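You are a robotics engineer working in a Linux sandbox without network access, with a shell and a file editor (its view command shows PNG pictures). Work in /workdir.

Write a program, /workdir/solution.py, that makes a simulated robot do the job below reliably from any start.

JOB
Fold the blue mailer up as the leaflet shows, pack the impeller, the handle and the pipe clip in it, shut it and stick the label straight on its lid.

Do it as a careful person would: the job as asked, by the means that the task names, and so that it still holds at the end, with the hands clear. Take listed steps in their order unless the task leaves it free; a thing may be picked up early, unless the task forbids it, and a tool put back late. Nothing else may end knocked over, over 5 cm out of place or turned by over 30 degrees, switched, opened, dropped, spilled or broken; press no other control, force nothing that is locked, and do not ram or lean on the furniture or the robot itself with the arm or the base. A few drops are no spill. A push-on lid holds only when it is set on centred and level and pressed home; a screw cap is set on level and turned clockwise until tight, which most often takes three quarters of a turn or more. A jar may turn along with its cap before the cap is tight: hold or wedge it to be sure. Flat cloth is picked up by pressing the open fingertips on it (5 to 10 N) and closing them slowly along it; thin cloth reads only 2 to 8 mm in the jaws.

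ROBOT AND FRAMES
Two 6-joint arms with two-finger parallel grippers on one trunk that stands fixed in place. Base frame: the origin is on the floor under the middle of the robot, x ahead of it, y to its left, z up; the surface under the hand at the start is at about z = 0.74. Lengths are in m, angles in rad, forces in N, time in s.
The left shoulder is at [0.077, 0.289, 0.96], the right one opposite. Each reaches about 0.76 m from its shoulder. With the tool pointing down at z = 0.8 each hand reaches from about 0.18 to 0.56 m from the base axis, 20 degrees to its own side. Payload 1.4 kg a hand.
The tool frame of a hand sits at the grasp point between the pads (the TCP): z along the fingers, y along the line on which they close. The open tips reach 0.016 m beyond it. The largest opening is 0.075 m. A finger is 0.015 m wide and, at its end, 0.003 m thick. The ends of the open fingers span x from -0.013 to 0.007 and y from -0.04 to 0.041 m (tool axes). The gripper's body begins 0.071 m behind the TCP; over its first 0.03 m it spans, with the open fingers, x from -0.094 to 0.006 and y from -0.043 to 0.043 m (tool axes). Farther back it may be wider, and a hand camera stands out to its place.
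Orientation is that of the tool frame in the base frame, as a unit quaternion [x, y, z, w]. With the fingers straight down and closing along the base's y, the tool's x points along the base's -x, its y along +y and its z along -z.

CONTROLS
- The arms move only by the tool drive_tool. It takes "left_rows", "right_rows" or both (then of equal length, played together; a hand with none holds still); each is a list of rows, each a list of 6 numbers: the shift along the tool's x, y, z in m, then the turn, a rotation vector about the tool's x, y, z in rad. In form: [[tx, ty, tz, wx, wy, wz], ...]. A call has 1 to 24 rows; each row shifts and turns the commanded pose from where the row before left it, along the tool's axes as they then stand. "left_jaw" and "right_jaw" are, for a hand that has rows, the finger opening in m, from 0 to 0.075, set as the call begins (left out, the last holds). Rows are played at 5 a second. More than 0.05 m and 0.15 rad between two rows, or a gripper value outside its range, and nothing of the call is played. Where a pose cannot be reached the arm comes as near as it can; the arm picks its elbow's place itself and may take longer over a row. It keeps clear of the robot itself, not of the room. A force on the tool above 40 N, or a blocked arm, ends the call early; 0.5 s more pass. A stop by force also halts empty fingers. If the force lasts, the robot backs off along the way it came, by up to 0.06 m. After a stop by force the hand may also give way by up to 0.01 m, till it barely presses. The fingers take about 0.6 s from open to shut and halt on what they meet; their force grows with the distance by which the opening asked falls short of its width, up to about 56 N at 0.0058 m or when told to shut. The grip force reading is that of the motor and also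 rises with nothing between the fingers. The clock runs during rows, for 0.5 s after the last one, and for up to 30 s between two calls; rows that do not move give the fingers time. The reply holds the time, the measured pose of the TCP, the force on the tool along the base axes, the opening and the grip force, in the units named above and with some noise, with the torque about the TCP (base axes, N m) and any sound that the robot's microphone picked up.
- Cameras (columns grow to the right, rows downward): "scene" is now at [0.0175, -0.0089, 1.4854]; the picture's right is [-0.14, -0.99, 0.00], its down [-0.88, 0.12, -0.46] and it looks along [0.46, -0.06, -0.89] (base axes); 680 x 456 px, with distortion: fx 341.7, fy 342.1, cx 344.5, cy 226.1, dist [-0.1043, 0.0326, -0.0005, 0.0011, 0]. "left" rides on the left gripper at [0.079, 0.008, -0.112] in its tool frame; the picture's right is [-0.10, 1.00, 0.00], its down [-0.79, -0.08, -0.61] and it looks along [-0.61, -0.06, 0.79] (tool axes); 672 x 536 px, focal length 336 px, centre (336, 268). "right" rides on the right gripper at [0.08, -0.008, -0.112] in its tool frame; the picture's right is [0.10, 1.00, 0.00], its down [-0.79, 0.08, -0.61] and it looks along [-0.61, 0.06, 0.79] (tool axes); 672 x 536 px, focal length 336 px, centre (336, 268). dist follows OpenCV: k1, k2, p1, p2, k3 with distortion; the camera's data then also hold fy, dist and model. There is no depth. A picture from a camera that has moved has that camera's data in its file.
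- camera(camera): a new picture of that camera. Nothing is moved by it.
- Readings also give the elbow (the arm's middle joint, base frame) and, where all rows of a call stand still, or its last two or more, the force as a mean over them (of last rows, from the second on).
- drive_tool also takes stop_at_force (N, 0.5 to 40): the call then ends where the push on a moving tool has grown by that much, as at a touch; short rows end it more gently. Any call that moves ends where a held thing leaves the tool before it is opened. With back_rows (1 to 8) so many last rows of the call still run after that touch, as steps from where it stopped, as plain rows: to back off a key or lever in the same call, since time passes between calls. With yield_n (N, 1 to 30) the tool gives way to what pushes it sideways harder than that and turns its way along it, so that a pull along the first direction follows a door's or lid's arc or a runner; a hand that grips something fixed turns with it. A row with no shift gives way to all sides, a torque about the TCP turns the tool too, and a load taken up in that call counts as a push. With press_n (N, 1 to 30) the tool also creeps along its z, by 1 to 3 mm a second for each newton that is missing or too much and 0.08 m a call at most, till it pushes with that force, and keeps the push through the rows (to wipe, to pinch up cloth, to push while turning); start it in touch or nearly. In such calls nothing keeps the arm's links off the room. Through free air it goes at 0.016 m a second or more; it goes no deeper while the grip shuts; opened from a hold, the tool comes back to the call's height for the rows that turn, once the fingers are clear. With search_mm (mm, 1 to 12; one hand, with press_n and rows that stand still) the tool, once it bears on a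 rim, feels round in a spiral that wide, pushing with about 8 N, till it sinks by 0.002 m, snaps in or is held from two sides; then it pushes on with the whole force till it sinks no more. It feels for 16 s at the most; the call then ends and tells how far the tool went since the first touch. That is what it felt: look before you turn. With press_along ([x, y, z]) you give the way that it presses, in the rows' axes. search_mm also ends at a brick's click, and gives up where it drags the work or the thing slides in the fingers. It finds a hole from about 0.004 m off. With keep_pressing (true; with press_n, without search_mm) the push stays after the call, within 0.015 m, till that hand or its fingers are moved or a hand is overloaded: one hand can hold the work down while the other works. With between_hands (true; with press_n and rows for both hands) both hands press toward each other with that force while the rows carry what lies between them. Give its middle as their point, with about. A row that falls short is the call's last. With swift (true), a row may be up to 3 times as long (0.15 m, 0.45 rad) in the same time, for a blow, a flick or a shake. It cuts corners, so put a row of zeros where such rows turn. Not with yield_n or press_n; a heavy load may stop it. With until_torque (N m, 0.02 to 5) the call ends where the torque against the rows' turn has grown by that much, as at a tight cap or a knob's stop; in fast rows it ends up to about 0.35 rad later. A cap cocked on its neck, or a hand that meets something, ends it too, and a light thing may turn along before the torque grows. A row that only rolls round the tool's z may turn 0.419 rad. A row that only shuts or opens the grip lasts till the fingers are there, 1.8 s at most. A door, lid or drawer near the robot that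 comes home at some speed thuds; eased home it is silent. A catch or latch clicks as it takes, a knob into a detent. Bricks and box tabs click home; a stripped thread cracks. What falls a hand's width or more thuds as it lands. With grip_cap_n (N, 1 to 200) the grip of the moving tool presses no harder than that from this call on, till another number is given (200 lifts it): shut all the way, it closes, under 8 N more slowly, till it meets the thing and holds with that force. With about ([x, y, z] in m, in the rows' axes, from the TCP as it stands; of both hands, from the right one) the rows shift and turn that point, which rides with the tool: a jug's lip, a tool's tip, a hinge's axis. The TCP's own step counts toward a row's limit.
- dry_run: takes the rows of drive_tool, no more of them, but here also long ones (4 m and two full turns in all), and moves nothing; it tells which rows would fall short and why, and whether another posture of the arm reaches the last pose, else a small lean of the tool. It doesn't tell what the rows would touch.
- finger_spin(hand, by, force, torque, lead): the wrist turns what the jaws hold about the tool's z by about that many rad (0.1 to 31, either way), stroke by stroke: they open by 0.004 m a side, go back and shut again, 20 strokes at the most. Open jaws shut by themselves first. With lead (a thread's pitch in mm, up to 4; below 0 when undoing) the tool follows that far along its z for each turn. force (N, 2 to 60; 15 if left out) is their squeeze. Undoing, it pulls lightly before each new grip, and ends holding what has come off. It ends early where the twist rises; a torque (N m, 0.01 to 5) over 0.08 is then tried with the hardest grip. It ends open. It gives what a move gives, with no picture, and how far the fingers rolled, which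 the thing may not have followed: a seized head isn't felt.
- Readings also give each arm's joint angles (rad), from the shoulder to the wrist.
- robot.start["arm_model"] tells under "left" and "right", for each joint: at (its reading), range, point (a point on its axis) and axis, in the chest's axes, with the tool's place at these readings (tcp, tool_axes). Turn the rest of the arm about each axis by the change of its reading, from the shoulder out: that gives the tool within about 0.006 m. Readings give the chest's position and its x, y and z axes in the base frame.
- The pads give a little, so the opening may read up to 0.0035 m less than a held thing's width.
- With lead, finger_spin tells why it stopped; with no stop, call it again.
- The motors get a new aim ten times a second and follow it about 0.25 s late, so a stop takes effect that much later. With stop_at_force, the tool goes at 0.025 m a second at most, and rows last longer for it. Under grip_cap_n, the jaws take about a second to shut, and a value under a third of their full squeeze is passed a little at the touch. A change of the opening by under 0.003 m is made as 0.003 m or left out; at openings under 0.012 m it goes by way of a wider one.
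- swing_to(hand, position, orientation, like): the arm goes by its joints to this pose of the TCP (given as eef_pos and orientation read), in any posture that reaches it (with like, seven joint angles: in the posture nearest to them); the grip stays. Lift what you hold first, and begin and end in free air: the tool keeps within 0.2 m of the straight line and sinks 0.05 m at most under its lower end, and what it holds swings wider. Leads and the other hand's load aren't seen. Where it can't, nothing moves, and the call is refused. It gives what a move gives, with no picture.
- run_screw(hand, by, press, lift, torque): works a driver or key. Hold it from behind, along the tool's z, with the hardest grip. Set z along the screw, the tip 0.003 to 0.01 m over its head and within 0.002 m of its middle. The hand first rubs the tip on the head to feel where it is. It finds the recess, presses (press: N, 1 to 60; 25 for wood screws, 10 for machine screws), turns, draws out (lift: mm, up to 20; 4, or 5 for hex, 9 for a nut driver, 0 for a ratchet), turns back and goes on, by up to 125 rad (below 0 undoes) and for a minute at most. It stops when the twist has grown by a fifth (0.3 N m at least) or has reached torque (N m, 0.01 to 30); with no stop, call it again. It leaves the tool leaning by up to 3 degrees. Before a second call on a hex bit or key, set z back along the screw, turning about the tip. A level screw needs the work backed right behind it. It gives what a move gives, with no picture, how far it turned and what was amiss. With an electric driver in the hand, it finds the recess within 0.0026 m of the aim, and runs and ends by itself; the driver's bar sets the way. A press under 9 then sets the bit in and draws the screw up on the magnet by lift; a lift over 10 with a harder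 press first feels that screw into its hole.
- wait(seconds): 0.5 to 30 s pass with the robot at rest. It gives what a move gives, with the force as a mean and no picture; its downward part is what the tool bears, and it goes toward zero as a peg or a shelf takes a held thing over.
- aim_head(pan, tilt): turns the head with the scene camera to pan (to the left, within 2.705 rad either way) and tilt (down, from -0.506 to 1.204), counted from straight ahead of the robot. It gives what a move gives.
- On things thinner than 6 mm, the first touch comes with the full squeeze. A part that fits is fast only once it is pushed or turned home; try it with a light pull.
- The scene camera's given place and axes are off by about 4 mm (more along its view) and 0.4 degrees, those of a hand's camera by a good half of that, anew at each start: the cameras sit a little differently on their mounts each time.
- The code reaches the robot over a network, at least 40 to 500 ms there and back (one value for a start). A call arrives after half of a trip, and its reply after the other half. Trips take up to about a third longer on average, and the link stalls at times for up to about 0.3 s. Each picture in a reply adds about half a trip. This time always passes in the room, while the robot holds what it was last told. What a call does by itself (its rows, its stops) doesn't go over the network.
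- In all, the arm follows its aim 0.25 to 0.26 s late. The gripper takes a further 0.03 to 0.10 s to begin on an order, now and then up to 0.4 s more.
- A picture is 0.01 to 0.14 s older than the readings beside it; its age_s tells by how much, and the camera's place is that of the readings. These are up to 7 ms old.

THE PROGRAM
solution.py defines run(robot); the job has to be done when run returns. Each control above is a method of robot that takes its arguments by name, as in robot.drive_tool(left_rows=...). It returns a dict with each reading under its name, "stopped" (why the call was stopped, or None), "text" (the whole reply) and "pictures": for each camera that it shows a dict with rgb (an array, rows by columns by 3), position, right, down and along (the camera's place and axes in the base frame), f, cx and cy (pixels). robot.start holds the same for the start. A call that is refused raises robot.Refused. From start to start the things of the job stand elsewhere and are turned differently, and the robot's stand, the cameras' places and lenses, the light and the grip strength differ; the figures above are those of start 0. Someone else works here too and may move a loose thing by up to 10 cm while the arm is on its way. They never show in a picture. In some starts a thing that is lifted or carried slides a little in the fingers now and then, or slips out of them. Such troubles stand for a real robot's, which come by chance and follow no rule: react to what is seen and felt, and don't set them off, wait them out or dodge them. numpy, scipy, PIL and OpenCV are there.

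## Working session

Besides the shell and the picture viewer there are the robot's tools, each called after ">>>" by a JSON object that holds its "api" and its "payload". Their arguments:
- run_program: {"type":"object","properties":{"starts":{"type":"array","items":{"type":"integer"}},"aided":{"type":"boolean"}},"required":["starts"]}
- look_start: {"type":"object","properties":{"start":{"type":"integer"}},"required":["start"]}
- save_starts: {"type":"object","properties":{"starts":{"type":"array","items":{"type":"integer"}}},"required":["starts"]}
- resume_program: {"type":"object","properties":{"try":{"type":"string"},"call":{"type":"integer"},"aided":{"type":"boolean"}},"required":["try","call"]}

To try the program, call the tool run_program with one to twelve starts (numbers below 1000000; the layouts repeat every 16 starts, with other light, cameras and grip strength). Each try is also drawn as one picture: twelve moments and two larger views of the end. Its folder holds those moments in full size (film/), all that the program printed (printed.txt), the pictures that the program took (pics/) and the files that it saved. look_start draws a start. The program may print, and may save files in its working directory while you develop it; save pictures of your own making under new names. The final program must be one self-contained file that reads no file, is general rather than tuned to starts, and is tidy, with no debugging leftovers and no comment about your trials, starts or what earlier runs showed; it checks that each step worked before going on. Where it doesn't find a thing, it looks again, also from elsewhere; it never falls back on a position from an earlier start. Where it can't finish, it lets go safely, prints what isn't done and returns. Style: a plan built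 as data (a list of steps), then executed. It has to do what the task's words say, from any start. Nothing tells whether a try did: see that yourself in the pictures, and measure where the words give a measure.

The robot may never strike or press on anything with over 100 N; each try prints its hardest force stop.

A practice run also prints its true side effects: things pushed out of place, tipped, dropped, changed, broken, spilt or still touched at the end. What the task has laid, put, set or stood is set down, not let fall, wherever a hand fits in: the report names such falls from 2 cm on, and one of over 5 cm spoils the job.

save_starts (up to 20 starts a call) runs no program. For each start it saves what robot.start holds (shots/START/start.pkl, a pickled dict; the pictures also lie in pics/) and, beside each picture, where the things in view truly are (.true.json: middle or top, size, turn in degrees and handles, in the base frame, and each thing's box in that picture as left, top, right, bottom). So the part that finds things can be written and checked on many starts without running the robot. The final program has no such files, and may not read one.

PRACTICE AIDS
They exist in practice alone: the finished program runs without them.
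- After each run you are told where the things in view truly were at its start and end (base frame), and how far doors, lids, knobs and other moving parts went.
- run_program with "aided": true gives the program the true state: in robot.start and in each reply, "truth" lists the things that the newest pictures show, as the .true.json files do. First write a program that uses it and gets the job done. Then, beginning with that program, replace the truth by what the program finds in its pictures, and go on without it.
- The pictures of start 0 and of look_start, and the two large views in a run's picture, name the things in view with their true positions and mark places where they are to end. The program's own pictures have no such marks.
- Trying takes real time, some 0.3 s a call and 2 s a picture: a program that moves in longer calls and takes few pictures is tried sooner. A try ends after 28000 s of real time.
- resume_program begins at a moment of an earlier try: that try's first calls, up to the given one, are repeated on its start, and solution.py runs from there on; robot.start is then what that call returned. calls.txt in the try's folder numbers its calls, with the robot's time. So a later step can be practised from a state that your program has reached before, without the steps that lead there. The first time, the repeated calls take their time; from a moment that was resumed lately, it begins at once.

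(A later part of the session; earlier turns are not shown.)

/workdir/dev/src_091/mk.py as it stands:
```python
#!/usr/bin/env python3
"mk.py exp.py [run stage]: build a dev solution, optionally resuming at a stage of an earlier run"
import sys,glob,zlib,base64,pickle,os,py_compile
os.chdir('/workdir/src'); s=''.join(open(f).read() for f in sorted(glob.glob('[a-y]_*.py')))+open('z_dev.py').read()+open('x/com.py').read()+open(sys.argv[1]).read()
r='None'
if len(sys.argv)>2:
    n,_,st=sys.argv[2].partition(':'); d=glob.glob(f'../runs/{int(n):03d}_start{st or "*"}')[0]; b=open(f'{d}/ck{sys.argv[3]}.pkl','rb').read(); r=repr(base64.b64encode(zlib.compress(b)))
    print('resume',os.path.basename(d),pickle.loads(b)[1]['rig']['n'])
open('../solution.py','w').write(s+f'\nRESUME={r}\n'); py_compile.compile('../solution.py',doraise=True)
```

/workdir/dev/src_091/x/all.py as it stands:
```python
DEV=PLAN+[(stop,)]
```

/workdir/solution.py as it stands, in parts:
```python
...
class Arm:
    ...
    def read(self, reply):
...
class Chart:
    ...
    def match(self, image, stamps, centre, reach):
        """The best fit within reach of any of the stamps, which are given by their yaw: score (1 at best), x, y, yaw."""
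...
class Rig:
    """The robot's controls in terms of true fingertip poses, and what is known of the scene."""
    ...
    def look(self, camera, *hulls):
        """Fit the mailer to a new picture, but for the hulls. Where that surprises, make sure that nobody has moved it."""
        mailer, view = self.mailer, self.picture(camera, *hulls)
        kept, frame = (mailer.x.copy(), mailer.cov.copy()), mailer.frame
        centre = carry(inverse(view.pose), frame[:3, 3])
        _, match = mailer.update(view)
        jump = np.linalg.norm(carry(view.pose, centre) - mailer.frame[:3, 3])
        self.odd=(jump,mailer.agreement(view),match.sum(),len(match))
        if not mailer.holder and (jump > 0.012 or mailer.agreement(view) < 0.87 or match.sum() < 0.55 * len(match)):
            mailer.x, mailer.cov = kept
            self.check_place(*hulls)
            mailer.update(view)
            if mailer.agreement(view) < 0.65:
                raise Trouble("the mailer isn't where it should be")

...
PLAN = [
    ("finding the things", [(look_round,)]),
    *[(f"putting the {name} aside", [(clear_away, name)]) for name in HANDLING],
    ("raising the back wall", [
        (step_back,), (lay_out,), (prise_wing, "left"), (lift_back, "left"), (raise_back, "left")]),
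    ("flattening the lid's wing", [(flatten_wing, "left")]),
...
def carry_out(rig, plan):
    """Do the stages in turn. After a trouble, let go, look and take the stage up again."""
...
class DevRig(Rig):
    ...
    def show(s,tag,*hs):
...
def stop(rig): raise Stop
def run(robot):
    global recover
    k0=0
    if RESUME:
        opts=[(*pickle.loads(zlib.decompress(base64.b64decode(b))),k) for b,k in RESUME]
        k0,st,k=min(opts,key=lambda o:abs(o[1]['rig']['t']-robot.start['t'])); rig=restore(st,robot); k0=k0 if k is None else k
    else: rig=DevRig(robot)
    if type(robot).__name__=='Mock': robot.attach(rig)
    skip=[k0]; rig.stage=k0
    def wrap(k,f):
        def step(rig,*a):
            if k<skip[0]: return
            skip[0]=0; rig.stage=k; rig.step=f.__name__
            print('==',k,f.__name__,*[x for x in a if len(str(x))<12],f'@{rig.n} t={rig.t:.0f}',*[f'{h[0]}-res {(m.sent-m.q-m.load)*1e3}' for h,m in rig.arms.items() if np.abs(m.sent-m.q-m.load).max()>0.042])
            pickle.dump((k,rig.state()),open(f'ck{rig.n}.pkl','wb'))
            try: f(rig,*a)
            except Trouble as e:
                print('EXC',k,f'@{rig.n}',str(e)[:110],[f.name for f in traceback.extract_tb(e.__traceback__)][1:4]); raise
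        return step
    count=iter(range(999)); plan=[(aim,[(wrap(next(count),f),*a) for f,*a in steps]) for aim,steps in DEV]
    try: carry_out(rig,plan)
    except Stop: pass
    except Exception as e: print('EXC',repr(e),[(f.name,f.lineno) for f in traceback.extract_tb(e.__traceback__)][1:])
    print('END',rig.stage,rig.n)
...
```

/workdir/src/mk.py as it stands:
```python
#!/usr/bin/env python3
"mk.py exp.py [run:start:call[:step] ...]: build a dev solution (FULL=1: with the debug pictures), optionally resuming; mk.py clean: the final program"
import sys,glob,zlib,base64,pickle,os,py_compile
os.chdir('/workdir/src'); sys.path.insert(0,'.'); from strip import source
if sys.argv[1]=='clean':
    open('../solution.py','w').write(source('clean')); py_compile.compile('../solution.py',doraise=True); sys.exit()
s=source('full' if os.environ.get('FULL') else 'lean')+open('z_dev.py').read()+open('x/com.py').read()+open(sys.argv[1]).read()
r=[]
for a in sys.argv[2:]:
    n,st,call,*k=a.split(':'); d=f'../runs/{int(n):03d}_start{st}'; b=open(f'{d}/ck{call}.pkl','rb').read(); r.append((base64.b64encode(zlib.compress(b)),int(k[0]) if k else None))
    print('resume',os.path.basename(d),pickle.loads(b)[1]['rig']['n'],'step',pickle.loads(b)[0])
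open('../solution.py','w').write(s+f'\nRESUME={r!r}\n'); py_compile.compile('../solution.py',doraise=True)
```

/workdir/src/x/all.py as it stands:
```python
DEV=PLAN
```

```bash
cd /workdir/src; cat d_track.py d_xfind.py
```

```text
# ---------------------------------------------------------------- seeing

class View:
    """A picture with its lens, its colours evened out, and the camera's pose."""

    def __init__(self, name, picture):
        self.name = name
        self.focus = np.array([picture["f"], picture.get("fy", picture["f"])])
        self.centre = np.array([picture["cx"], picture["cy"]])
        self.dist = np.array(picture.get("dist", np.zeros(5)))
        axes = np.c_[picture["right"], picture["down"], picture["along"]]
        self.told = pose(picture["position"], Rotation.from_matrix(axes).as_matrix())
        self.pose = self.told
        rgb = cv2.GaussianBlur(np.asarray(picture["rgb"]).astype(np.float32), (0, 0), 0.6)
        spread = (rgb.max(2) - rgb.min(2)) / (rgb.max(2) + 1)
        grey = rgb[(spread < 0.3) & (rgb.mean(2) > 70)]
        white = np.median(grey / grey.mean(1)[:, None], 0) if len(grey) > 2000 else np.ones(3)
        self.rgb = rgb / white.astype(np.float32)
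        self.blue = self.rgb[..., 2] - self.rgb[..., 0]
        self.tint = self.blue / (self.rgb[..., 2] + self.rgb[..., 0] + 20)
        self.hidden = np.zeros(self.blue.shape, np.uint8)

    @property
    def eye(self):
        return self.pose[:3, 3]

    def depth(self, points):
        return (points - self.eye) @ self.pose[:3, 2]

    def project(self, points):
        local = (points - self.eye) @ self.pose[:3, :3]
        x, y = (local[:, :2] / np.maximum(local[:, 2:], 0.005)).T
        k1, k2, p1, p2, k3 = self.dist
        r = np.minimum(x * x + y * y, 2.0)
        gain = 1 + k1 * r + k2 * r * r + k3 * r ** 3
        flat = np.c_[x * gain + 2 * p1 * x * y + p2 * (r + 2 * x * x),
                     y * gain + p1 * (r + 2 * y * y) + 2 * p2 * x * y]
        return flat * self.focus + self.centre

    def hide(self, hulls):
        """Mark what the robot's own parts cover."""
        self.hidden[:] = 0
        for corners in hulls:
            corners = corners[self.depth(corners) > 0.015]
            if len(corners) > 2:
                outline = cv2.convexHull(np.clip(self.project(corners), -9000, 9000).astype(np.int32))
                cv2.fillConvexPoly(self.hidden, outline, 1)
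        self.hidden = cv2.dilate(self.hidden, np.ones((7, 7), np.uint8))

    def weigh(self):
        """A coarse map: 1 where the picture is blue, -1 where it isn't, 0 where it can't tell."""
        self.shrink = 4 if self.name in HANDS else 2
        evidence = np.clip((self.tint - 0.17) / 0.08, -1, 1) * (1 - self.hidden)
        evidence[(evidence < 0) & (self.rgb.max(2) < 45)] = 0
        self.evidence = cv2.resize(evidence, None, fx=1 / self.shrink, fy=1 / self.shrink, interpolation=cv2.INTER_AREA)

    def paint(self, mask, corners):
        """Add a convex polygon to a mask of the coarse map's size."""
        depth = self.depth(corners) - 0.02
        if depth.min() < 0:
            after, beyond = np.roll(corners, -1, 0), np.roll(depth, -1)
            cuts = corners + (after - corners) * (depth / (depth - beyond + 1e-12))[:, None]
            corners = np.stack([corners, cuts], 1)[np.c_[depth >= 0, depth * beyond < 0]]
        if len(corners) > 2:
            pixels = (self.project(corners) + 0.5) / self.shrink - 0.5
            cv2.fillConvexPoly(mask, np.round(pixels * 8).astype(np.int32), 1, shift=3)

    def sample(self, image, pixels, outside=0.0, order=1):
        return map_coordinates(image, [pixels[..., 1], pixels[..., 0]], order=order, cval=outside)

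    def covered(self, pixels):
        return self.sample(self.hidden, pixels, 1, 0) > 0

    def blue_ends(self, pixels, normals, radius):
        """How far along each normal the blue ends, the nearest such place within radius, or nan."""
        steps = np.arange(-np.ceil(radius.max()) - 3, np.ceil(radius.max()) + 3.1, 0.5)
        line = pixels[:, None] + normals[:, None] * steps[None, :, None]
        blue, tint, covered = self.sample(self.blue, line), self.sample(self.tint, line), self.covered(line)
        n = len(steps)

        def at(values, k):
            return values[:, 6 + k:n - 6 + k]

        inside = (at(blue, -3) + at(blue, -5)) / 2
        good = (at(tint, -4) > 0.22) & (at(tint, -6) > 0.22) & ~at(covered, -4) & ~at(covered, 4)
        good &= np.minimum(at(tint, 2), at(tint, 4)) < 0.55 * at(tint, -5)
        good &= np.minimum(at(blue, 2), at(blue, 4)) < 0.5 * inside
        slope = [at(blue, k - 1) - at(blue, k + 1) for k in (-1, 0, 1)]
        good &= (slope[1] >= slope[0]) & (slope[1] > slope[2]) & (slope[1] > 0.17 * inside)
        found = steps[6:-6] + 0.25 * (slope[0] - slope[2]) / np.minimum(slope[0] - 2 * slope[1] + slope[2], -1e-3)
        found = np.where(good & (np.abs(steps[6:-6]) <= radius[:, None]), found, np.inf)
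        best = found[np.arange(len(found)), np.abs(found).argmin(1)]
        return np.where(np.isfinite(best), best, np.nan)


PLACE = np.arange(3)
ANGLE = {name: 3 + k for k, name in enumerate(CREASES)}
OFFSET = {hand: 3 + len(CREASES) + 6 * k + np.arange(6) for k, hand in enumerate(HANDS)}
MOUNT = {name: 15 + len(CREASES) + 6 * k + np.arange(6) for k, name in enumerate(HANDS + ("scene",))}
PLAY = np.array([6, 5, 7, 6, 4, 4]) * 1e-3


class Tracker:
    """A Kalman filter over the mailer's place and creases and the errors of arms and cameras.

    It fits the outlines of the panels to the edges of the blue in a picture."""

    def __init__(self, arms):
        self.arms = arms
        sigma = np.full(MOUNT["scene"][-1] + 1, 0.3 * DEG)
        for hand in HANDS:
            sigma[OFFSET[hand]] = 0.02, 0.025, 0.025, 0.025, 0.035, 0.04
            sigma[MOUNT[hand]] = [0.002] * 3 + [0.25 * DEG] * 3
        sigma[MOUNT["scene"]] = [0.003, 0.003, 0.005] + [0.35 * DEG] * 3
        self.x, self.cov = np.zeros(len(sigma)), np.diag(sigma ** 2)
        self.seen_at = {hand: (arms[hand].q, arms[hand].load) for hand in HANDS}
        self.holder = self.held_at = None
        self.laden, self.settled = set(), set()

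    @property
    def frame(self):
        return pose((*self.x[:2], TABLE), turn((0, 0, self.x[2])))

    @property
    def creases(self):
        return self.x[3:3 + len(CREASES)]

    @property
    def poses(self):
        return panel_poses(self.frame, self.creases)

    def posed(self, name, *degrees):
        """The pose that a panel would have with its crease, and those of its forebears, at these angles."""
        angles, crease = self.creases.copy(), name
        for value in degrees:
            angles[CREASES.index(crease)], crease = value * DEG, PANELS[crease].parent
        return panel_poses(self.frame, angles)[name]

    def distance(self, points, frame=None):
        """How far points are from the card, with the mailer as it lies or in another frame."""
        gaps = []
        for name, m in panel_poses(self.frame if frame is None else frame, self.creases).items():
            local = carry(inverse(m), points)
            beside = np.maximum((local @ PANELS[name].normals.T - PANELS[name].reach).max(1), 0)
            gaps.append(np.hypot(beside, local[:, 2]))
        return np.min(gaps, 0) - CARD / 2

    def angle(self, name):
        return self.x[ANGLE[name]] / DEG

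    def doubt(self, name):
        return np.sqrt(self.cov[ANGLE[name], ANGLE[name]]) / DEG

    def loosen(self, index, sigma):
        self.cov[index, index] += np.square(sigma)

    def expect(self, name, degrees, within):
        k = ANGLE[name]
        self.cov[k, :] = self.cov[:, k] = 0
        self.x[k], self.cov[k, k] = degrees * DEG, (within * DEG) ** 2

    def settle(self, name, degrees, within):
        """Note that a crease has its last shape."""
        self.expect(name, degrees, within)
        self.settled.add(name)

    def shaken(self, mm, degrees):
        self.loosen(PLACE, (mm * MM, mm * MM, degrees * DEG))

    def ride(self, hand):
        """From now on the mailer moves with this hand, or with none."""
        self.holder, self.held_at = hand, hand and self.arms[hand].q

    def follow_holder(self):
        if self.holder:
            arm = self.arms[self.holder]
            before, now = (arm.chain(q + arm.offset)[0] for q in (self.held_at, arm.q))
            spin = turn_of(now[:3, :3] @ before[:3, :3].T)[2]
            self.x[:2] = (now[:3, 3] + turn((0, 0, spin)) @ (self.frame - before)[:3, 3])[:2]
            self.x[2] += spin
            self.held_at = arm.q

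    def place_camera(self, view):
        """Put the view where the camera truly is; returns the axes and points of the arm's joints."""
        mount = self.x[MOUNT[view.name]]
        view.pose = view.told @ pose(mount[:3], turn(mount[3:]))
        for hand, arm in self.arms.items():
            arm.offset = self.x[OFFSET[hand]]
        if view.name in HANDS:
            arm = self.arms[view.name]
            true, points, axes = arm.chain(arm.q + arm.offset)
            view.pose = true @ inverse(arm.chain(arm.q)[0]) @ view.pose
            return axes, points

    def prepare(self, view, *hulls):
        if view.name in HANDS:
            arm, (q, load) = self.arms[view.name], self.seen_at[view.name]
            self.loosen(OFFSET[view.name], PLAY * min(1.3, 0.15 + np.linalg.norm(arm.q - q) / 0.5))
            self.loosen(OFFSET[view.name], np.minimum(0.012, 0.25 * np.abs(arm.load - load)))
            self.seen_at[view.name] = arm.q, arm.load
        self.place_camera(view)
        plinth = np.array(list(product((0, PLINTH[0] + 0.008), np.linspace(-0.46, 0.46, 9), PLINTH[1:])))
        hulls = [*hulls] if view.name in HANDS else [*hulls, plinth]
        for hand, arm in self.arms.items():
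            parts, camera = arm.hulls()
            hulls += parts[:3] if hand == view.name else parts + [camera]
        view.hide(hulls)
        view.weigh()

    def outline(self, view, wanted=slice(None)):
        """The rim points that should show as edges: index, place, pixel, normal, pixels per metre."""
        poses = self.poses
        index = np.arange(len(RIM))[wanted]
        m = np.array(list(poses.values()))[RIM_PANEL[index]]
        points = np.einsum("nij,nj->ni", m[:, :3, :3], RIM[index]) + m[:, :3, 3]
        out, face = np.einsum("nij,nj->ni", m[:, :3, :3], RIM_OUT[index]), m[:, :3, 2]
        sight = view.eye - points
        far = np.linalg.norm(sight, axis=1)
        sight /= far[:, None]
        facing = (face * sight).sum(1)
        points = points + face * np.sign(facing)[:, None] * CARD / 2
        across = np.cross(np.cross(out, face), sight)
        across *= (np.sign((across * out).sum(1)) / (np.linalg.norm(across, axis=1) + 1e-9))[:, None]
        pixels = view.project(points)
        along = view.project(points + np.cross(out, face) * MM) - pixels
        normals = along[:, ::-1] * (1, -1) / (np.linalg.norm(along, axis=1)[:, None] + 1e-9)
        scale = ((view.project(points + across * MM) - pixels) * normals).sum(1) / MM
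        normals *= np.sign(scale)[:, None]
        scale = np.abs(scale)
        gap = across * (3 / (scale + 1e-9))[:, None]
        ok = (view.depth(points) > 0.03) & (np.abs(facing) > 0.12) & ~view.covered(pixels)
        ok &= np.abs(first_hit(poses, view.eye, points - gap) - 1) * far < 0.001 + 5 / (scale * np.abs(facing) + 1e-9)
        behind = first_hit(poses, view.eye, points + gap)
        ok &= np.isinf(behind) | (RIM_CUT[index] & ((out * sight).sum(1) * CARD * scale > 1.2) & (behind > 1))
        return index[ok], points[ok], pixels[ok], normals[ok], (across * scale[:, None])[ok]

    def slopes(self, view, index, points, gain):
        """How each edge moves in the picture with each unknown."""
        moment = np.cross(points, gain)

        def turning(axes, pivots):
            return moment @ axes.T + gain @ np.cross(pivots, axes).T

        poses, jac = self.poses, np.zeros((len(index), len(self.x)))
        jac[:, :2] = gain[:, :2]
        jac[:, 2:3] = turning(np.array([[0, 0, 1.0]]), self.frame[:3, 3])
        axes = np.array([poses[n][:3, :3] @ PANELS[n].axis for n in CREASES])
        pivots = np.array([carry(poses[n], PANELS[n].point) for n in CREASES])
        jac[:, 3:3 + len(CREASES)] = turning(axes, pivots) * RIM_MOVED[index]
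        if view.name in HANDS:
            jac[:, OFFSET[view.name]] = -turning(*self.place_camera(view))
        jac[:, MOUNT[view.name]] = -np.c_[gain @ view.pose[:3, :3], turning(view.pose[:3, :3].T, view.eye)]
        return jac

    def fit(self, view, wanted=slice(None), rounds=9):
        """Update from one picture. Returns, for the rim points in view, their index and whether they match."""
        start, prior = self.x.copy(), np.linalg.inv(self.cov)
        information = prior
        for k in range(rounds):
            self.place_camera(view)
            index, points, pixels, normals, gain = self.outline(view, wanted)
            if len(index) < 8:
                return index, np.zeros(len(index), bool)
            jac, scale = self.slopes(view, index, points, gain), np.linalg.norm(gain, axis=1)
            noise = np.hypot(0.5, scale * np.where(RIM_CUT[index], 0.5, 1.2) * MM)
            spread = np.sqrt(((jac @ self.cov) * jac).sum(1)) * 0.6 ** k
            miss = view.blue_ends(pixels, normals, np.clip(3 * spread, 1.5 + 2 * noise, 45))
            ok = np.isfinite(miss)
            step, loose = np.zeros(len(start)), np.hypot(noise, 0.6 * spread)[ok]
            for _ in range(4):
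                weight = 0.25 / noise[ok] ** 2 / (1 + ((miss[ok] - jac[ok] @ step) / loose) ** 2) ** 2
                weight *= (noise[ok] / loose) ** 1
                information = prior + jac[ok].T @ (weight[:, None] * jac[ok])
                step = np.linalg.solve(information, jac[ok].T @ (weight * miss[ok]) + prior @ (start - self.x))
            self.x = self.x + step
        self.cov = np.linalg.inv(information)
        self.place_camera(view)
        return index, np.abs(np.nan_to_num(miss, nan=99)) < 0.7 + 1.5 * noise

    def overlap(self, view, k=None, steps=(0,)):
        """How well the panels cover the blue and nothing else, with unknown k changed by each of the steps."""
        poses, still = self.poses, np.zeros(view.evidence.shape, np.uint8)
        corners = {name: carry(m, PANELS[name].corners) for name, m in poses.items()}
        crease = CREASES[k - 3] if k is not None and k > 2 else None
        moving = [name for name in PANELS if crease is None or hangs_on(name, crease)]
        for name in PANELS.keys() - moving:
            view.paint(still, corners[name])
        scores = []
        for step in steps:
            if crease:
                panel = PANELS[crease]
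                change = pivot(carry(poses[crease], panel.point), poses[crease][:3, :3] @ panel.axis * step)
            else:
                change = pivot(self.frame[:3, 3], (0, 0, step)) if k == 2 else pose(np.eye(3)[k or 0] * step)
            mask = still.copy()
            for name in moving:
                view.paint(mask, carry(change, corners[name]))
            scores.append(cv2.sumElems(view.evidence * mask)[0])
        return np.array(scores)

    def agreement(self, view):
        """The share of blue where the mailer should show bare, or 1 if little of it is in view."""
        masks = np.zeros((2, *view.evidence.shape), np.uint8)
        for name, m in self.poses.items():
            view.paint(masks[int(name in self.laden)], carry(m, PANELS[name].corners))
        seen = view.evidence[masks[0] > masks[1]]
        return (np.maximum(seen, 0).sum() + 100) / (np.abs(seen).sum() + 100)

    def relocate(self, view, xs, ys, yaws):
        """Search the mailer, folded as it is, from a grid of places. Returns how well it fits there."""
        def score(place):
            self.x[PLACE] = place
            return self.overlap(view)[0]

        def climb(place):
            for size in (1, 0.5, 0.25, 0.12):
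                steps = size * np.vstack([np.zeros(3), np.diag([0.03, 0.03, 0.25]), -np.diag([0.03, 0.03, 0.25])])
                for _ in range(6):
                    k = np.argmax([score(place + step) for step in steps])
                    place = place + steps[k]
                    if k == 0:
                        break
            return place

        starts = sorted(product(xs, ys, np.multiply(yaws, DEG)), key=score)[-8:]
        self.x[PLACE] = max((climb(np.array(place)) for place in starts), key=score)
        self.x[2] = (self.x[2] + np.pi) % (2 * np.pi) - np.pi
        self.cov[PLACE, :] = self.cov[:, PLACE] = 0
        self.shaken(8, 3)
        self.update(view)
        return self.agreement(view)

    def search_near(self, view, reach=0.06, swing=15):
        """Search the mailer round the place where it should be, so many metres and degrees either way."""
        x, y, yaw = (self.x[PLACE] + np.outer((-1, 0, 1), (reach, reach, swing * DEG))).T
        return self.relocate(view, x, y, yaw / DEG)

    def surprise(self, view):
        """The one change of the place or of a crease that explains the blue best: gain, unknown, new value."""
        options = []
        for k in (*PLACE, *(ANGLE[name] for name in CREASES if name not in self.settled)):
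            if k < 2:
                steps = np.array([-25, -16, -10, -5, 5, 10, 16, 25]) * MM
            elif k == 2:
                steps = np.array([-9, -5, -2.5, 2.5, 5, 9]) * DEG
            else:
                steps = np.array([-100, -80, -60, -45, -33, -24, -16, -10, -5, 5, 10, 16, 24, 33, 45, 60, 80]) * DEG
                steps = steps[np.abs(self.x[k] + steps - 66 * DEG) < 80 * DEG]
            scores = self.overlap(view, k, np.r_[0, steps])
            gains = scores[1:] - scores[0] - 8 * np.log1p(steps ** 2 / self.cov[k, k]) - 10 * np.abs(steps)
            options.append((gains.max(), k, self.x[k] + steps[gains.argmax()]))
        return max(options)

    def update(self, view):
        """Update from one picture, giving up beliefs that it plainly contradicts. Returns as fit does."""
        start, cov = self.x.copy(), self.cov.copy()
        result = self.fit(view)
        for _ in range(4):
            gain, k, value = self.surprise(view)
            if gain < 0:
                break
            kept, score = (self.x, self.cov), self.overlap(view)[0] + result[1].sum()
            start[k], cov[k, :], cov[:, k] = value, 0, 0
            cov[k, k] = (4 * MM if k < 2 else 2 * DEG if k == 2 else 5 * DEG) ** 2
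            self.x, self.cov = start.copy(), cov.copy()
            other = self.fit(view)
            if self.overlap(view)[0] + other[1].sum() < score + 20:
                self.x, self.cov = kept
                self.place_camera(view)
                break
            result = other
        return result

    def find(self, view, name, low, high):
        """Search a crease's angle between two bounds; returns how many points of its outline show."""
        moved = RIM_MOVED[:, CREASES.index(name)]
        before, scores = self.angle(name), {}
        self.fit(view, ~moved, 6)
        for degrees in np.arange(low, high + 1, 1.5):
            self.x[ANGLE[name]] = degrees * DEG
            index, _, pixels, normals, gain = self.outline(view, moved)
            if len(index):
                radius = 1.5 + 2.5 * MM * np.linalg.norm(gain, axis=1)
                near = np.nan_to_num(1 - (view.blue_ends(pixels, normals, radius) / radius) ** 2)
                scores[degrees] = (near - 0.25).sum()
        if not scores or max(scores.values()) < 3:
            self.expect(name, before, (high - low) / 4)
            return 0
        self.expect(name, max(scores, key=scores.get), 3)
        index, match = self.fit(view)
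        return int(match[moved[index]].sum())




# ---------------------------------------------------------------- searching

class Chart:
    """A picture redrawn on a level plane. Rows run along x, columns along y."""

    def __init__(self, view, height, centre, reach, cell):
        self.view, self.height, self.cell = view, height, cell
        self.corner = np.subtract(centre[:2], reach)
        x, y = np.meshgrid(*[low + np.arange(2 * r / cell) * cell for low, r in
                             zip(self.corner, np.broadcast_to(reach, 2))], indexing="ij")
        self.places = np.dstack([x, y])
        points = np.c_[x.ravel(), y.ravel(), np.full(x.size, height)]
        self.pixels = view.project(points).reshape(*x.shape, 2).astype(np.float32)
        ahead = view.depth(points) > 0.6 * np.linalg.norm(points - view.eye, axis=1)
        self.seen = ahead.reshape(x.shape) & ~view.covered(self.pixels)

    def draw(self, image):
        return cv2.remap(image.astype(np.float32), self.pixels, None, cv2.INTER_LINEAR) * self.seen

    def stamp(self, shapes, radius):
        """Outlines (in metres about the middle), each with its value, as a small square map."""
        n = int(radius / self.cell)
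        fine = np.zeros((3 * (2 * n + 1),) * 2, np.float32)
        for outline, value in shapes:
            cv2.fillPoly(fine, [np.round(3 * (outline[:, 1::-1] / self.cell + n) + 1).astype(np.int32)], value)
        return cv2.GaussianBlur(cv2.resize(fine, (2 * n + 1,) * 2, interpolation=cv2.INTER_AREA), (0, 0), 0.6)

    def match(self, image, stamps, centre, reach):
        """The best fit within reach of any of the stamps, which are given by their yaw: score (1 at best), x, y, yaw."""
        def spread(values, kernel):
            return cv2.filter2D(values.astype(np.float32), -1, kernel, borderType=cv2.BORDER_CONSTANT)

        evidence, best = self.draw(image), (-1, 0, 0, 0)
        near = np.all(np.abs(self.places - centre[:2]) <= reach, 2)
        for yaw, (stamp, window) in stamps.items():
            own = spread(0.25 + 0.75 * self.seen, stamp ** 2)
            scores = 2 * spread(evidence, stamp) / (spread(evidence ** 2, window) + np.maximum(own, 0.6 * (stamp ** 2).sum()))
            k = np.unravel_index(np.where(near, scores, -1).argmax(), scores.shape)
            best = max(best, (scores[k], *self.places[k], yaw))
        return best


def ring(radius, start, end, centre=0.0):
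    return [(radius * cos(a), centre + radius * sin(a)) for a in np.linspace(start, end, 24)]


def oblong(x0, x1, y, middle=0):
    return [(x0, middle - y), (x1, middle - y), (x1, middle + y), (x0, middle + y)]


def coloured(low, high, view):
    """Where the picture has a strong colour with a hue between these degrees."""
    hue, saturation, value = cv2.split(cv2.cvtColor(view.rgb / 255, cv2.COLOR_RGB2HSV))
    inside = np.minimum(hue - low, high - hue) / 4
    return np.clip(inside, 0, 1) * np.clip((saturation - 0.3) / 0.2, 0, 1) * (value > 0.1)


def lighter(view, size):
    """How much lighter than its surroundings each pixel is, as a ratio's logarithm."""
    grey = view.rgb.mean(2)
    small = cv2.resize(grey, None, fx=0.25, fy=0.25, interpolation=cv2.INTER_AREA)
    around = cv2.medianBlur(np.clip(small, 0, 255).astype(np.uint8), size)
    return np.log((grey + 8) / (cv2.resize(around, grey.shape[::-1]) + 8.0))


def white(view):
    colourless = view.rgb.min(2) > 0.72 * view.rgb.max(2)
    return np.clip((lighter(view, 35 if view.name in HANDS else 11) - 0.04) / 0.16, 0, 1) * colourless


def contrast(view):
    """1 where the picture is as light as anything within a finger's width on the feeder's level, -1 where it is as dark."""
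    size = int(0.026 * view.focus[0] * -view.pose[2, 2] / (view.eye[2] - FEEDER_TOP)) | 1
    grey = cv2.GaussianBlur(view.rgb.min(2), (0, 0), size / 16)
    light, dark = (extreme(grey, np.ones((size, size), np.uint8)) for extreme in (cv2.dilate, cv2.erode))
    return np.clip(2.5 * (2 * grey - light - dark) / (1.04 * light - dark + 3), -1, 1)


class Thing:
    """Something with a known outline (mm) at a known height, the score that is sure to be it, and where it was last seen."""

    def __init__(self, name, test, height, shapes, sure=0.7, yaws=range(0, 360, 6), margin=7):
        self.name, self.test, self.height, self.sure, self.yaws, self.margin = name, test, height, sure, yaws, margin
        self.shapes = [(np.c_[outline, np.zeros(len(outline))] * MM, value) for outline, value in shapes]
        self.radius = max(np.linalg.norm(outline, axis=1).max() for outline, _ in self.shapes)
        self.pose = None

    def search(self, view, centre, reach, least=None):
        """Look for it within reach of the centre. Returns whether it is there."""
        def stamps(yaws):
            made = {}
            for yaw in yaws:
                stamp = chart.stamp([(outline @ about("z", yaw).T, value) for outline, value in self.shapes],
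                                    self.radius + (self.margin + 3) * MM)
                edge = np.ones((2 * int(self.margin * MM / chart.cell) + 1,) * 2, np.uint8)
                made[yaw] = stamp, cv2.dilate((np.abs(stamp) > 0.1).astype(np.float32), edge)
            return made

        evidence = self.test(view)
        chart = Chart(view, self.height, centre, np.add(reach, self.radius), 2.5 * MM)
        _, x, y, yaw = chart.match(evidence, stamps(self.yaws), centre, np.add(reach, 0.02))
        chart = Chart(view, self.height, (x, y), self.radius + 0.02, MM)
        yaws = yaw + np.arange(-6, 7, 1.5) if len(self.yaws) > 1 else self.yaws
        self.score, x, y, yaw = chart.match(evidence, stamps(yaws), (x, y), 0.015)
        found = self.score > (least or self.sure)
        if found:
            self.pose = pose((x, y, self.height), about("z", yaw))
        return found


def make_parts():
    bar = [(47.5, -15), (47.5, 4), (36.5, 15), (-36.5, 15), (-47.5, 4), (-47.5, -15),
           (-36.5, -15), (-36.5, -1), (-31, 4), (31, 4), (36.5, -1), (36.5, -15)]
    plate = [(-27, -20), (27, -20), (27, -12), (-27, -12)]
    clasp = ring(20.5, 118, 422, 2.5) + ring(15, 422, 118, 2.5)
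    return {part.name: part for part in (
        Thing("handle", partial(coloured, 38, 68), TABLE + 9 * MM, [(bar, 1)], 0.65),
        Thing("impeller", partial(coloured, 4, 36), TABLE + 7 * MM, [(ring(26.5, 0, 360), 1)], yaws=[0]),
        Thing("pipe clip", white, TABLE + 15 * MM, [(plate, 1), (clasp, 1)], 0.82))}


LABEL_LONG, LABEL_WIDE, OVERHANG = 91, 100, 23
LABEL = oblong(0, LABEL_LONG, LABEL_WIDE / 2)
FEEDER_TOP = TABLE + 75 * MM


def make_label():
    """The label on its feeder. Its origin is the middle of the edge that stands out."""
    feeder, text, bar_code = oblong(OVERHANG, LABEL_LONG + 11, 60), oblong(42, 86, 32, 11), oblong(11, 25, 32, 2)
    return Thing("label", contrast, FEEDER_TOP, [(feeder, -1), (LABEL, 1), (text, 0), (bar_code, -1)], yaws=range(-48, 49, 6), margin=0)


def fit_sheet(view, place, outline, sigma):
    """Fit the outline (mm) of a white sheet to a picture, from a guess of its pose with this doubt (mm, degrees).

    Returns the pose, and the share of the edge in view that matches."""
    sheet = Panel("", None, None, None, outline)
    rim, out, grey = sheet.rim[:, :3], sheet.rim[:, 3:], view.rgb.min(2)
    colourless = cv2.blur(view.tint, (5, 5)) < 0.15
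    cov = np.diag(np.square(np.multiply(sigma, [MM] * 3 + [DEG] * 3)))
    change, steps = np.zeros(6), np.arange(-40, 40.1, 0.5)

    def drawn(x, points):
        return view.project(carry(place @ pose(x[:3], turn(x[3:])), points))

    for k in range(10):
        pixels = drawn(change, rim)
        along = drawn(change, rim + np.cross(out, UP) * MM) - pixels
        normals = along[:, ::-1] * (1, -1) / np.linalg.norm(along, axis=1)[:, None]
        normals *= np.sign(((drawn(change, rim + out * MM) - pixels) * normals).sum(1))[:, None]
        jac = np.array([((drawn(change + 1e-4 * unit, rim) - pixels) * normals).sum(1) * 1e4 for unit in np.eye(6)]).T
        spread = np.hypot(1, np.sqrt(((jac @ cov) * jac).sum(1)) * 0.55 ** k)
        line = pixels[:, None] + normals[:, None] * steps[None, :, None]
        shade, covered = view.sample(grey, line), view.covered(line)
        paper = np.percentile(view.sample(grey, drawn(change, rim - out * 12 * MM)), 80)
        inside = np.min([np.roll(shade, n, 1) for n in (3, 6, 9)], 0)
        outside = np.max([np.roll(shade, -n, 1) for n in (3, 6, 9)], 0)
        slope = np.roll(shade, 1, 1) - np.roll(shade, -1, 1)
        good = (inside > 0.72 * paper) & (outside < 0.9 * inside) & (np.abs(steps) < np.minimum(35, 3 * spread)[:, None])
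        good &= ~np.roll(covered, 4, 1) & ~np.roll(covered, -4, 1) & np.roll(view.sample(colourless, line, order=0), 9, 1)
        miss, ok = steps[np.where(good, slope, -1).argmax(1)], good.any(1)
        step = np.zeros(6)
        for _ in range(4):
            weight = ok / spread / (1 + ((miss - jac @ step) / spread) ** 2) ** 2
            step = np.linalg.solve(np.linalg.inv(cov) + jac.T @ (weight[:, None] * jac),
                                   jac.T @ (weight * miss) - np.linalg.solve(cov, change))
        change += step
    shown = ~view.covered(pixels)
    return place @ pose(change[:3], turn(change[3:])), (ok & (np.abs(miss) < 1.6)).sum() / max(shown.sum(), len(rim) / 2)
```

```bash
cd /workdir/src; cp ../solution.py /tmp/lean_109.py; cat > strip.py <<'E'
"source(mode): the parts joined; full = as they are, lean = without the debug pictures, clean = also without the log lines"
import glob,re
PIC=r'(?:self\.)?rig\.(?:call\("camera", camera=[^)]*\)|picture\([^()]*\))'
def source(mode):
    text=''.join(open(f).read() for f in sorted(glob.glob('/workdir/src/[a-y]_*.py')))
    if mode=='full': return text
    out=[]
    for l in text.split('\n'):
        if 'VERBOSE' in l: continue
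        ind=re.match(r' *',l).group(); body=l[len(ind):]
        new=re.sub(rf'^(?:{PIC}(?:; |$))+','',body)
        if new!=body and not new: continue
        if mode=='clean' and ('.show(' in new or 'self.odd=' in new): continue
        out.append(ind+new)
    text='\n'.join(out)
    if mode=='clean':
        text+='\n\ndef run(robot):\n    carry_out(Rig(robot), PLAN)\n'
        text=re.sub(r'\n{4,}','\n\n\n',text)
        text=re.sub(r'\n+(# -{20})',r'\n\n\n\1',text)
    return text
E
./mk.py x/all.py; diff /tmp/lean_109.py ../solution.py | head -40; cat g_parts.py
```

```text
272a273
> 
759a761,762
> 
> 
929,930d931
< 
< 
1247a1249,1250
> 
> 
2127,2128d2129
< 
< 
2455c2456
<     rig.show("low")
---
>     label_miss(rig, other, 14); rig.show("low")
2673,2674d2673
< 
< 


# ---------------------------------------------------------------- the parts

class Handling:
    """How the left hand takes a part (mm, degrees, in the part's frame), and where it goes in the mailer."""

    def __init__(self, at, heading, width, lean, home, tilt, turns):
        self.width, self.lean, self.turns, self.jaw = width, lean, turns, min(75, width + 29)
        self.grips = [pose((0, at * MM, 0), about("z", heading + flip)) for flip in (0, 180)]
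        self.round = len(turns) > 3
        self.home = pose(np.multiply(home[:3], MM), about("z", home[3]) @ about("x", tilt)) @ inverse(self.grips[0])


HANDLING = {
    "impeller": Handling(0, 0, 53, 24, (-14, -30, 8, 0), -12, range(0, 360, 30)),
    "handle": Handling(9.5, 0, 11, 20, (41, 0, 13, -90), 27, (0, 25, -25)),
    "pipe clip": Handling(2.5, -90, 41, 24, (-13, 36, 7, 0), 10, (0, 18, -18)),
}
CLEAR_OF_FOLDING = 0.345
SHELF = [(x, y) for y in (0.41, 0.51) for x in (0.44, 0.34, 0.54)]


def on_table(part):
    return pose((*part.pose[:2, 3], TABLE), part.pose[:3, :3])


def outline_of(part, place):
    return carry(place, np.vstack([outline for outline, _ in part.shapes]))


def to_other_parts(rig, part, points):
    others = np.vstack([outline_of(other, on_table(other)) for other in rig.parts.values() if other is not part])
    return cdist(points[:, :2], others[:, :2]).min()


def is_packed(rig, part):
    return np.all(np.abs(carry(inverse(rig.mailer.frame), part.pose[:3, 3])[:2]) < (0.05, 0.075))


def seen_inside(rig, part):
    """Look down into the open box for a part."""
    for x, y in ((-18, 10), (-10, -25), (-18, 45)):
        rig.move("left", [rig.spot("left", x, y + out, 150, 90, 10, 0) for out in (150 * (rig.where("left")[1] > 150), 0)], jaw=75)
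        if part.search(rig.picture("left"), rig.mailer.x[:2], 0.07, 0.45) and is_packed(rig, part):
            return True
    return False


def find_part(rig, part):
    """Look for a part with the head's camera, then with the left hand's from several places."""
    if part.search(rig.picture("scene"), (0.42, 0.15), (0.27, 0.42)):
        return
    if rig.mailer.angle("left outer") > 80 and seen_inside(rig, part):
        return
    for least, x, y in product((part.sure, part.sure - 0.15), (0.26, 0.41), (0.43, 0.18)):
        place = pose((x, y, 0.94), aim("left", 0, 0))
        if rig.room("left", [place], 75, lambda points, k: rig.mailer.distance(points) - 0.02)[-1] > 0:
            rig.travel("left", place, jaw=75)
            if part.search(rig.picture("left"), (x + 0.08, y), 0.15, least):
                return
    raise Trouble(f"the {part.name} is nowhere to be seen")


def carried(start, end, rise):
    """The way of the fingertips with a part between two places. The hand turns by the front."""
    first, last = (np.arctan2(-m[1, 0], -m[0, 0]) for m in (start, end))
    middle = pose((start + end)[:3, 3] / 2, turn(UP * (last - first) / 2) @ start[:3, :3])
    return [raised(place, rise) for place in (start, middle, end)]


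def plan_carry(rig, part, places, leans):
    """The grip on a part, and one of the places for it, that leave the arm most room; or None."""
    how, options = HANDLING[part.name], []

    def room(place, jaw):
        return rig.room("left", [raised(place, 100), place], jaw,
                        lambda points, k: rig.mailer.distance(points) + 0.012 + (k == 0))[-1]

    for grip, lean in product(how.grips, leans):
        grip = grip @ pose(axes=aim("left", 0, lean))
        fingers = np.outer((1, -1), (0, how.jaw / 2 + 3, 0)) * MM
        for yaw in how.turns:
            start = on_table(part) @ pivot(grip[:3, 3], UP * yaw * DEG) @ grip
            tips = carry(start, fingers)
            spare = min(room(start, how.jaw), to_other_parts(rig, part, tips) - 0.003, rig.mailer.distance(tips).min() + 0.003, 0.015)
            cost = 2e-4 * abs(lean - leans[0]) + 0.002 * start[0, 0] + (0 if how.round else 6e-4 * abs(yaw))
            if spare > 0:
                options.append((spare - cost, len(options), start, grip))
    for *_, start, grip in sorted(options, reverse=True):
        for place in places:
            if room(place @ grip, how.width + 9) > 0:
                return start, place @ grip
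    return None


def pick_up(rig, part, plan):
    """Grip the part where it lies now. Returns the fingertips' pose at its new place, or None if it can't go there."""
    how, arm = HANDLING[part.name], rig.arms["left"]

    def has_stayed(before):
        return np.all(np.less(off_by(part.pose, before), (20, 15)))

    for _ in range(4):
        chosen, before = plan(), part.pose
        if chosen is None:
            return None
        grip, end = inverse(on_table(part)) @ chosen[0], chosen[1]
        rig.travel("left", raised(chosen[0], 100), jaw=how.jaw, settle=1)
        view = rig.picture("left")
        if not (part.search(view, before[:2, 3], 0.03, 0.65) or part.search(view, before[:2, 3], 0.14)):
            part.pose = None
            raise Trouble(f"the {part.name} isn't where it was")
        rig.show(f"  seen {part.score:.2f} {(part.pose-before)[:2,3]*1e3} {off_by(part.pose, before)[1]:.0f} {rig.part(part)}")
        if has_stayed(before):
            before = part.pose
            rig.move("left", raised(on_table(part) @ grip, 34), step=15, settle=1)
            found = part.search(rig.picture("left"), before[:2, 3], 0.005, 0.55)
            rig.show(f"  near {part.score:.2f} {(part.pose-before)[:2,3]*1e3} {off_by(part.pose, before)[1]:.0f} {rig.part(part)}")
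            if found and has_stayed(before):
                break
            part.pose = before
    start, part.pose = on_table(part) @ grip, None
    rig.move("left", raised(start, 24), step=10, settle=1)
    rig.move("left", [raised(start, 5), start], step=5, force=[(0, 0, 0), -UP], settle=1)
    rig.move("left", start, jaw=0, grip_cap_n=22, force=-UP, rest=9)
    rig.call("camera", camera="left"); rig.show(f"  gripped {(arm.tip-start)[:3,3]*1e3} j{arm.jaw*1e3:.1f}/{arm.squeeze:.0f} {rig.part(part)}")
    if not -6 < arm.jaw / MM - how.width < 15:
        raise Trouble(f"the fingers have missed the {part.name}")
    rig.taken_from = start
    return end


def set_down(rig, end):
    arm = rig.arms["left"]
    rig.move("left", raised(end, 12), step=10, settle=2, loaded=True)
    rig.move("left", [raised(end, 3), raised(end, -1)], step=3, force=[(0, 0, 0), -3 * UP], loaded=True)
    rig.call("camera", camera="left"); rig.show(f"  down {(arm.tip-end)[:3,3]*1e3} j{arm.jaw*1e3:.1f}/{arm.squeeze:.0f} {rig.part(rig.last)}")
    rig.taken_from = None
    rig.move("left", end, jaw=min(75, arm.jaw / MM + 9), grip_cap_n=200, rest=4)


def shelve(rig, name):
    """Set a part down aside, turned the way that suits packing."""
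    part, how = rig.parts[name], HANDLING[name]
    places = []
    for (x, y), facing in product(SHELF, (30, 100)):
        grip = pose((x, y, TABLE), about("z", facing))
        place = grip @ inverse(how.grips[0])
        if to_other_parts(rig, part, outline_of(part, place)) > 0.03:
            if rig.room("left", [raised(grip @ pose(axes=aim("left", 0, how.lean)), up) for up in (100, 0)], how.jaw)[-1] > 0.008:
                places.append(place)
    end = pick_up(rig, part, lambda: plan_carry(rig, part, places, (15, 0, 30, -15)))
    if end is None:
        raise Trouble(f"the left hand can't reach the {name}")
    way = carried(rig.arms["left"].goal, end, 32)
    rig.move("left", way[0], step=8, loaded=True)
    rig.move("left", way[1:], step=22, swing=7, loaded=True)
    set_down(rig, end)
    rig.move("left", raised(end, 100), step=15)
    if not part.search(rig.picture("left"), end[:2, 3], 0.05, 0.6):
        raise Trouble(f"the {name} isn't where it was set down")
    rig.show(f"  shelved {part.score:.2f} {rig.part(part)}")


def clear_away(rig, name):
    part = rig.parts[name]
    if part.pose is None:
        find_part(rig, part)
    if outline_of(part, on_table(part))[:, 1].min() < CLEAR_OF_FOLDING:
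        shelve(rig, name)


def pack(rig, name):
    """Set a part down on the mailer's floor."""
    part, how = rig.parts[name], HANDLING[name]

    def plan():
        return plan_carry(rig, part, [rig.mailer.frame @ how.home], [how.lean])

    if part.pose is None:
        find_part(rig, part)
    if is_packed(rig, part):
        return
    end = pick_up(rig, part, plan)
    if end is None:
        shelve(rig, name)
        end = pick_up(rig, part, plan)
    if end is None:
        raise Trouble(f"the left hand can't take the {name} into the mailer")
    local = inverse(rig.mailer.frame) @ end

    def place(up):
        inward = (local[:3, 3] - (-0.035, 0, 0)) * (1, 1, 0) * np.interp(up, [12, 80], [0, 0.5])
        return raised(rig.mailer.frame @ pose(-inward) @ local, up)

    def gate(out):
        return beside(rig, "left", place(80), -15, out - local[1, 3] / MM, 0)

    way = carried(rig.arms["left"].goal, raised(gate(200), -80), 32)
    rig.move("left", way[0], step=10, loaded=True)
    rig.move("left", [*way[1:], gate(150), place(80)], step=22, swing=7, settle=1, loaded=True)
    rig.look("left")
    rig.show(f"  over {rig.part(part)}", "left")
    rig.move("left", [place(76), place(38)], step=10, settle=1, loaded=True)
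    rig.mailer.laden.add("base")
    set_down(rig, place(0))
    rig.move("left", [place(38), place(90)], step=12)
    rig.mailer.shaken(4, 2)
    view = rig.picture("left")
    rig.mailer.update(view)
    found = part.search(view, place(0)[:2, 3], 0.04, 0.45) or seen_inside(rig, part)
    rig.show(f"  packed {found} {part.score:.2f} {rig.part(part)}")
    rig.move("left", raised(gate(240), 20))
    if not (found and is_packed(rig, part)):
        raise Trouble(f"the {name} doesn't show in the box")
```

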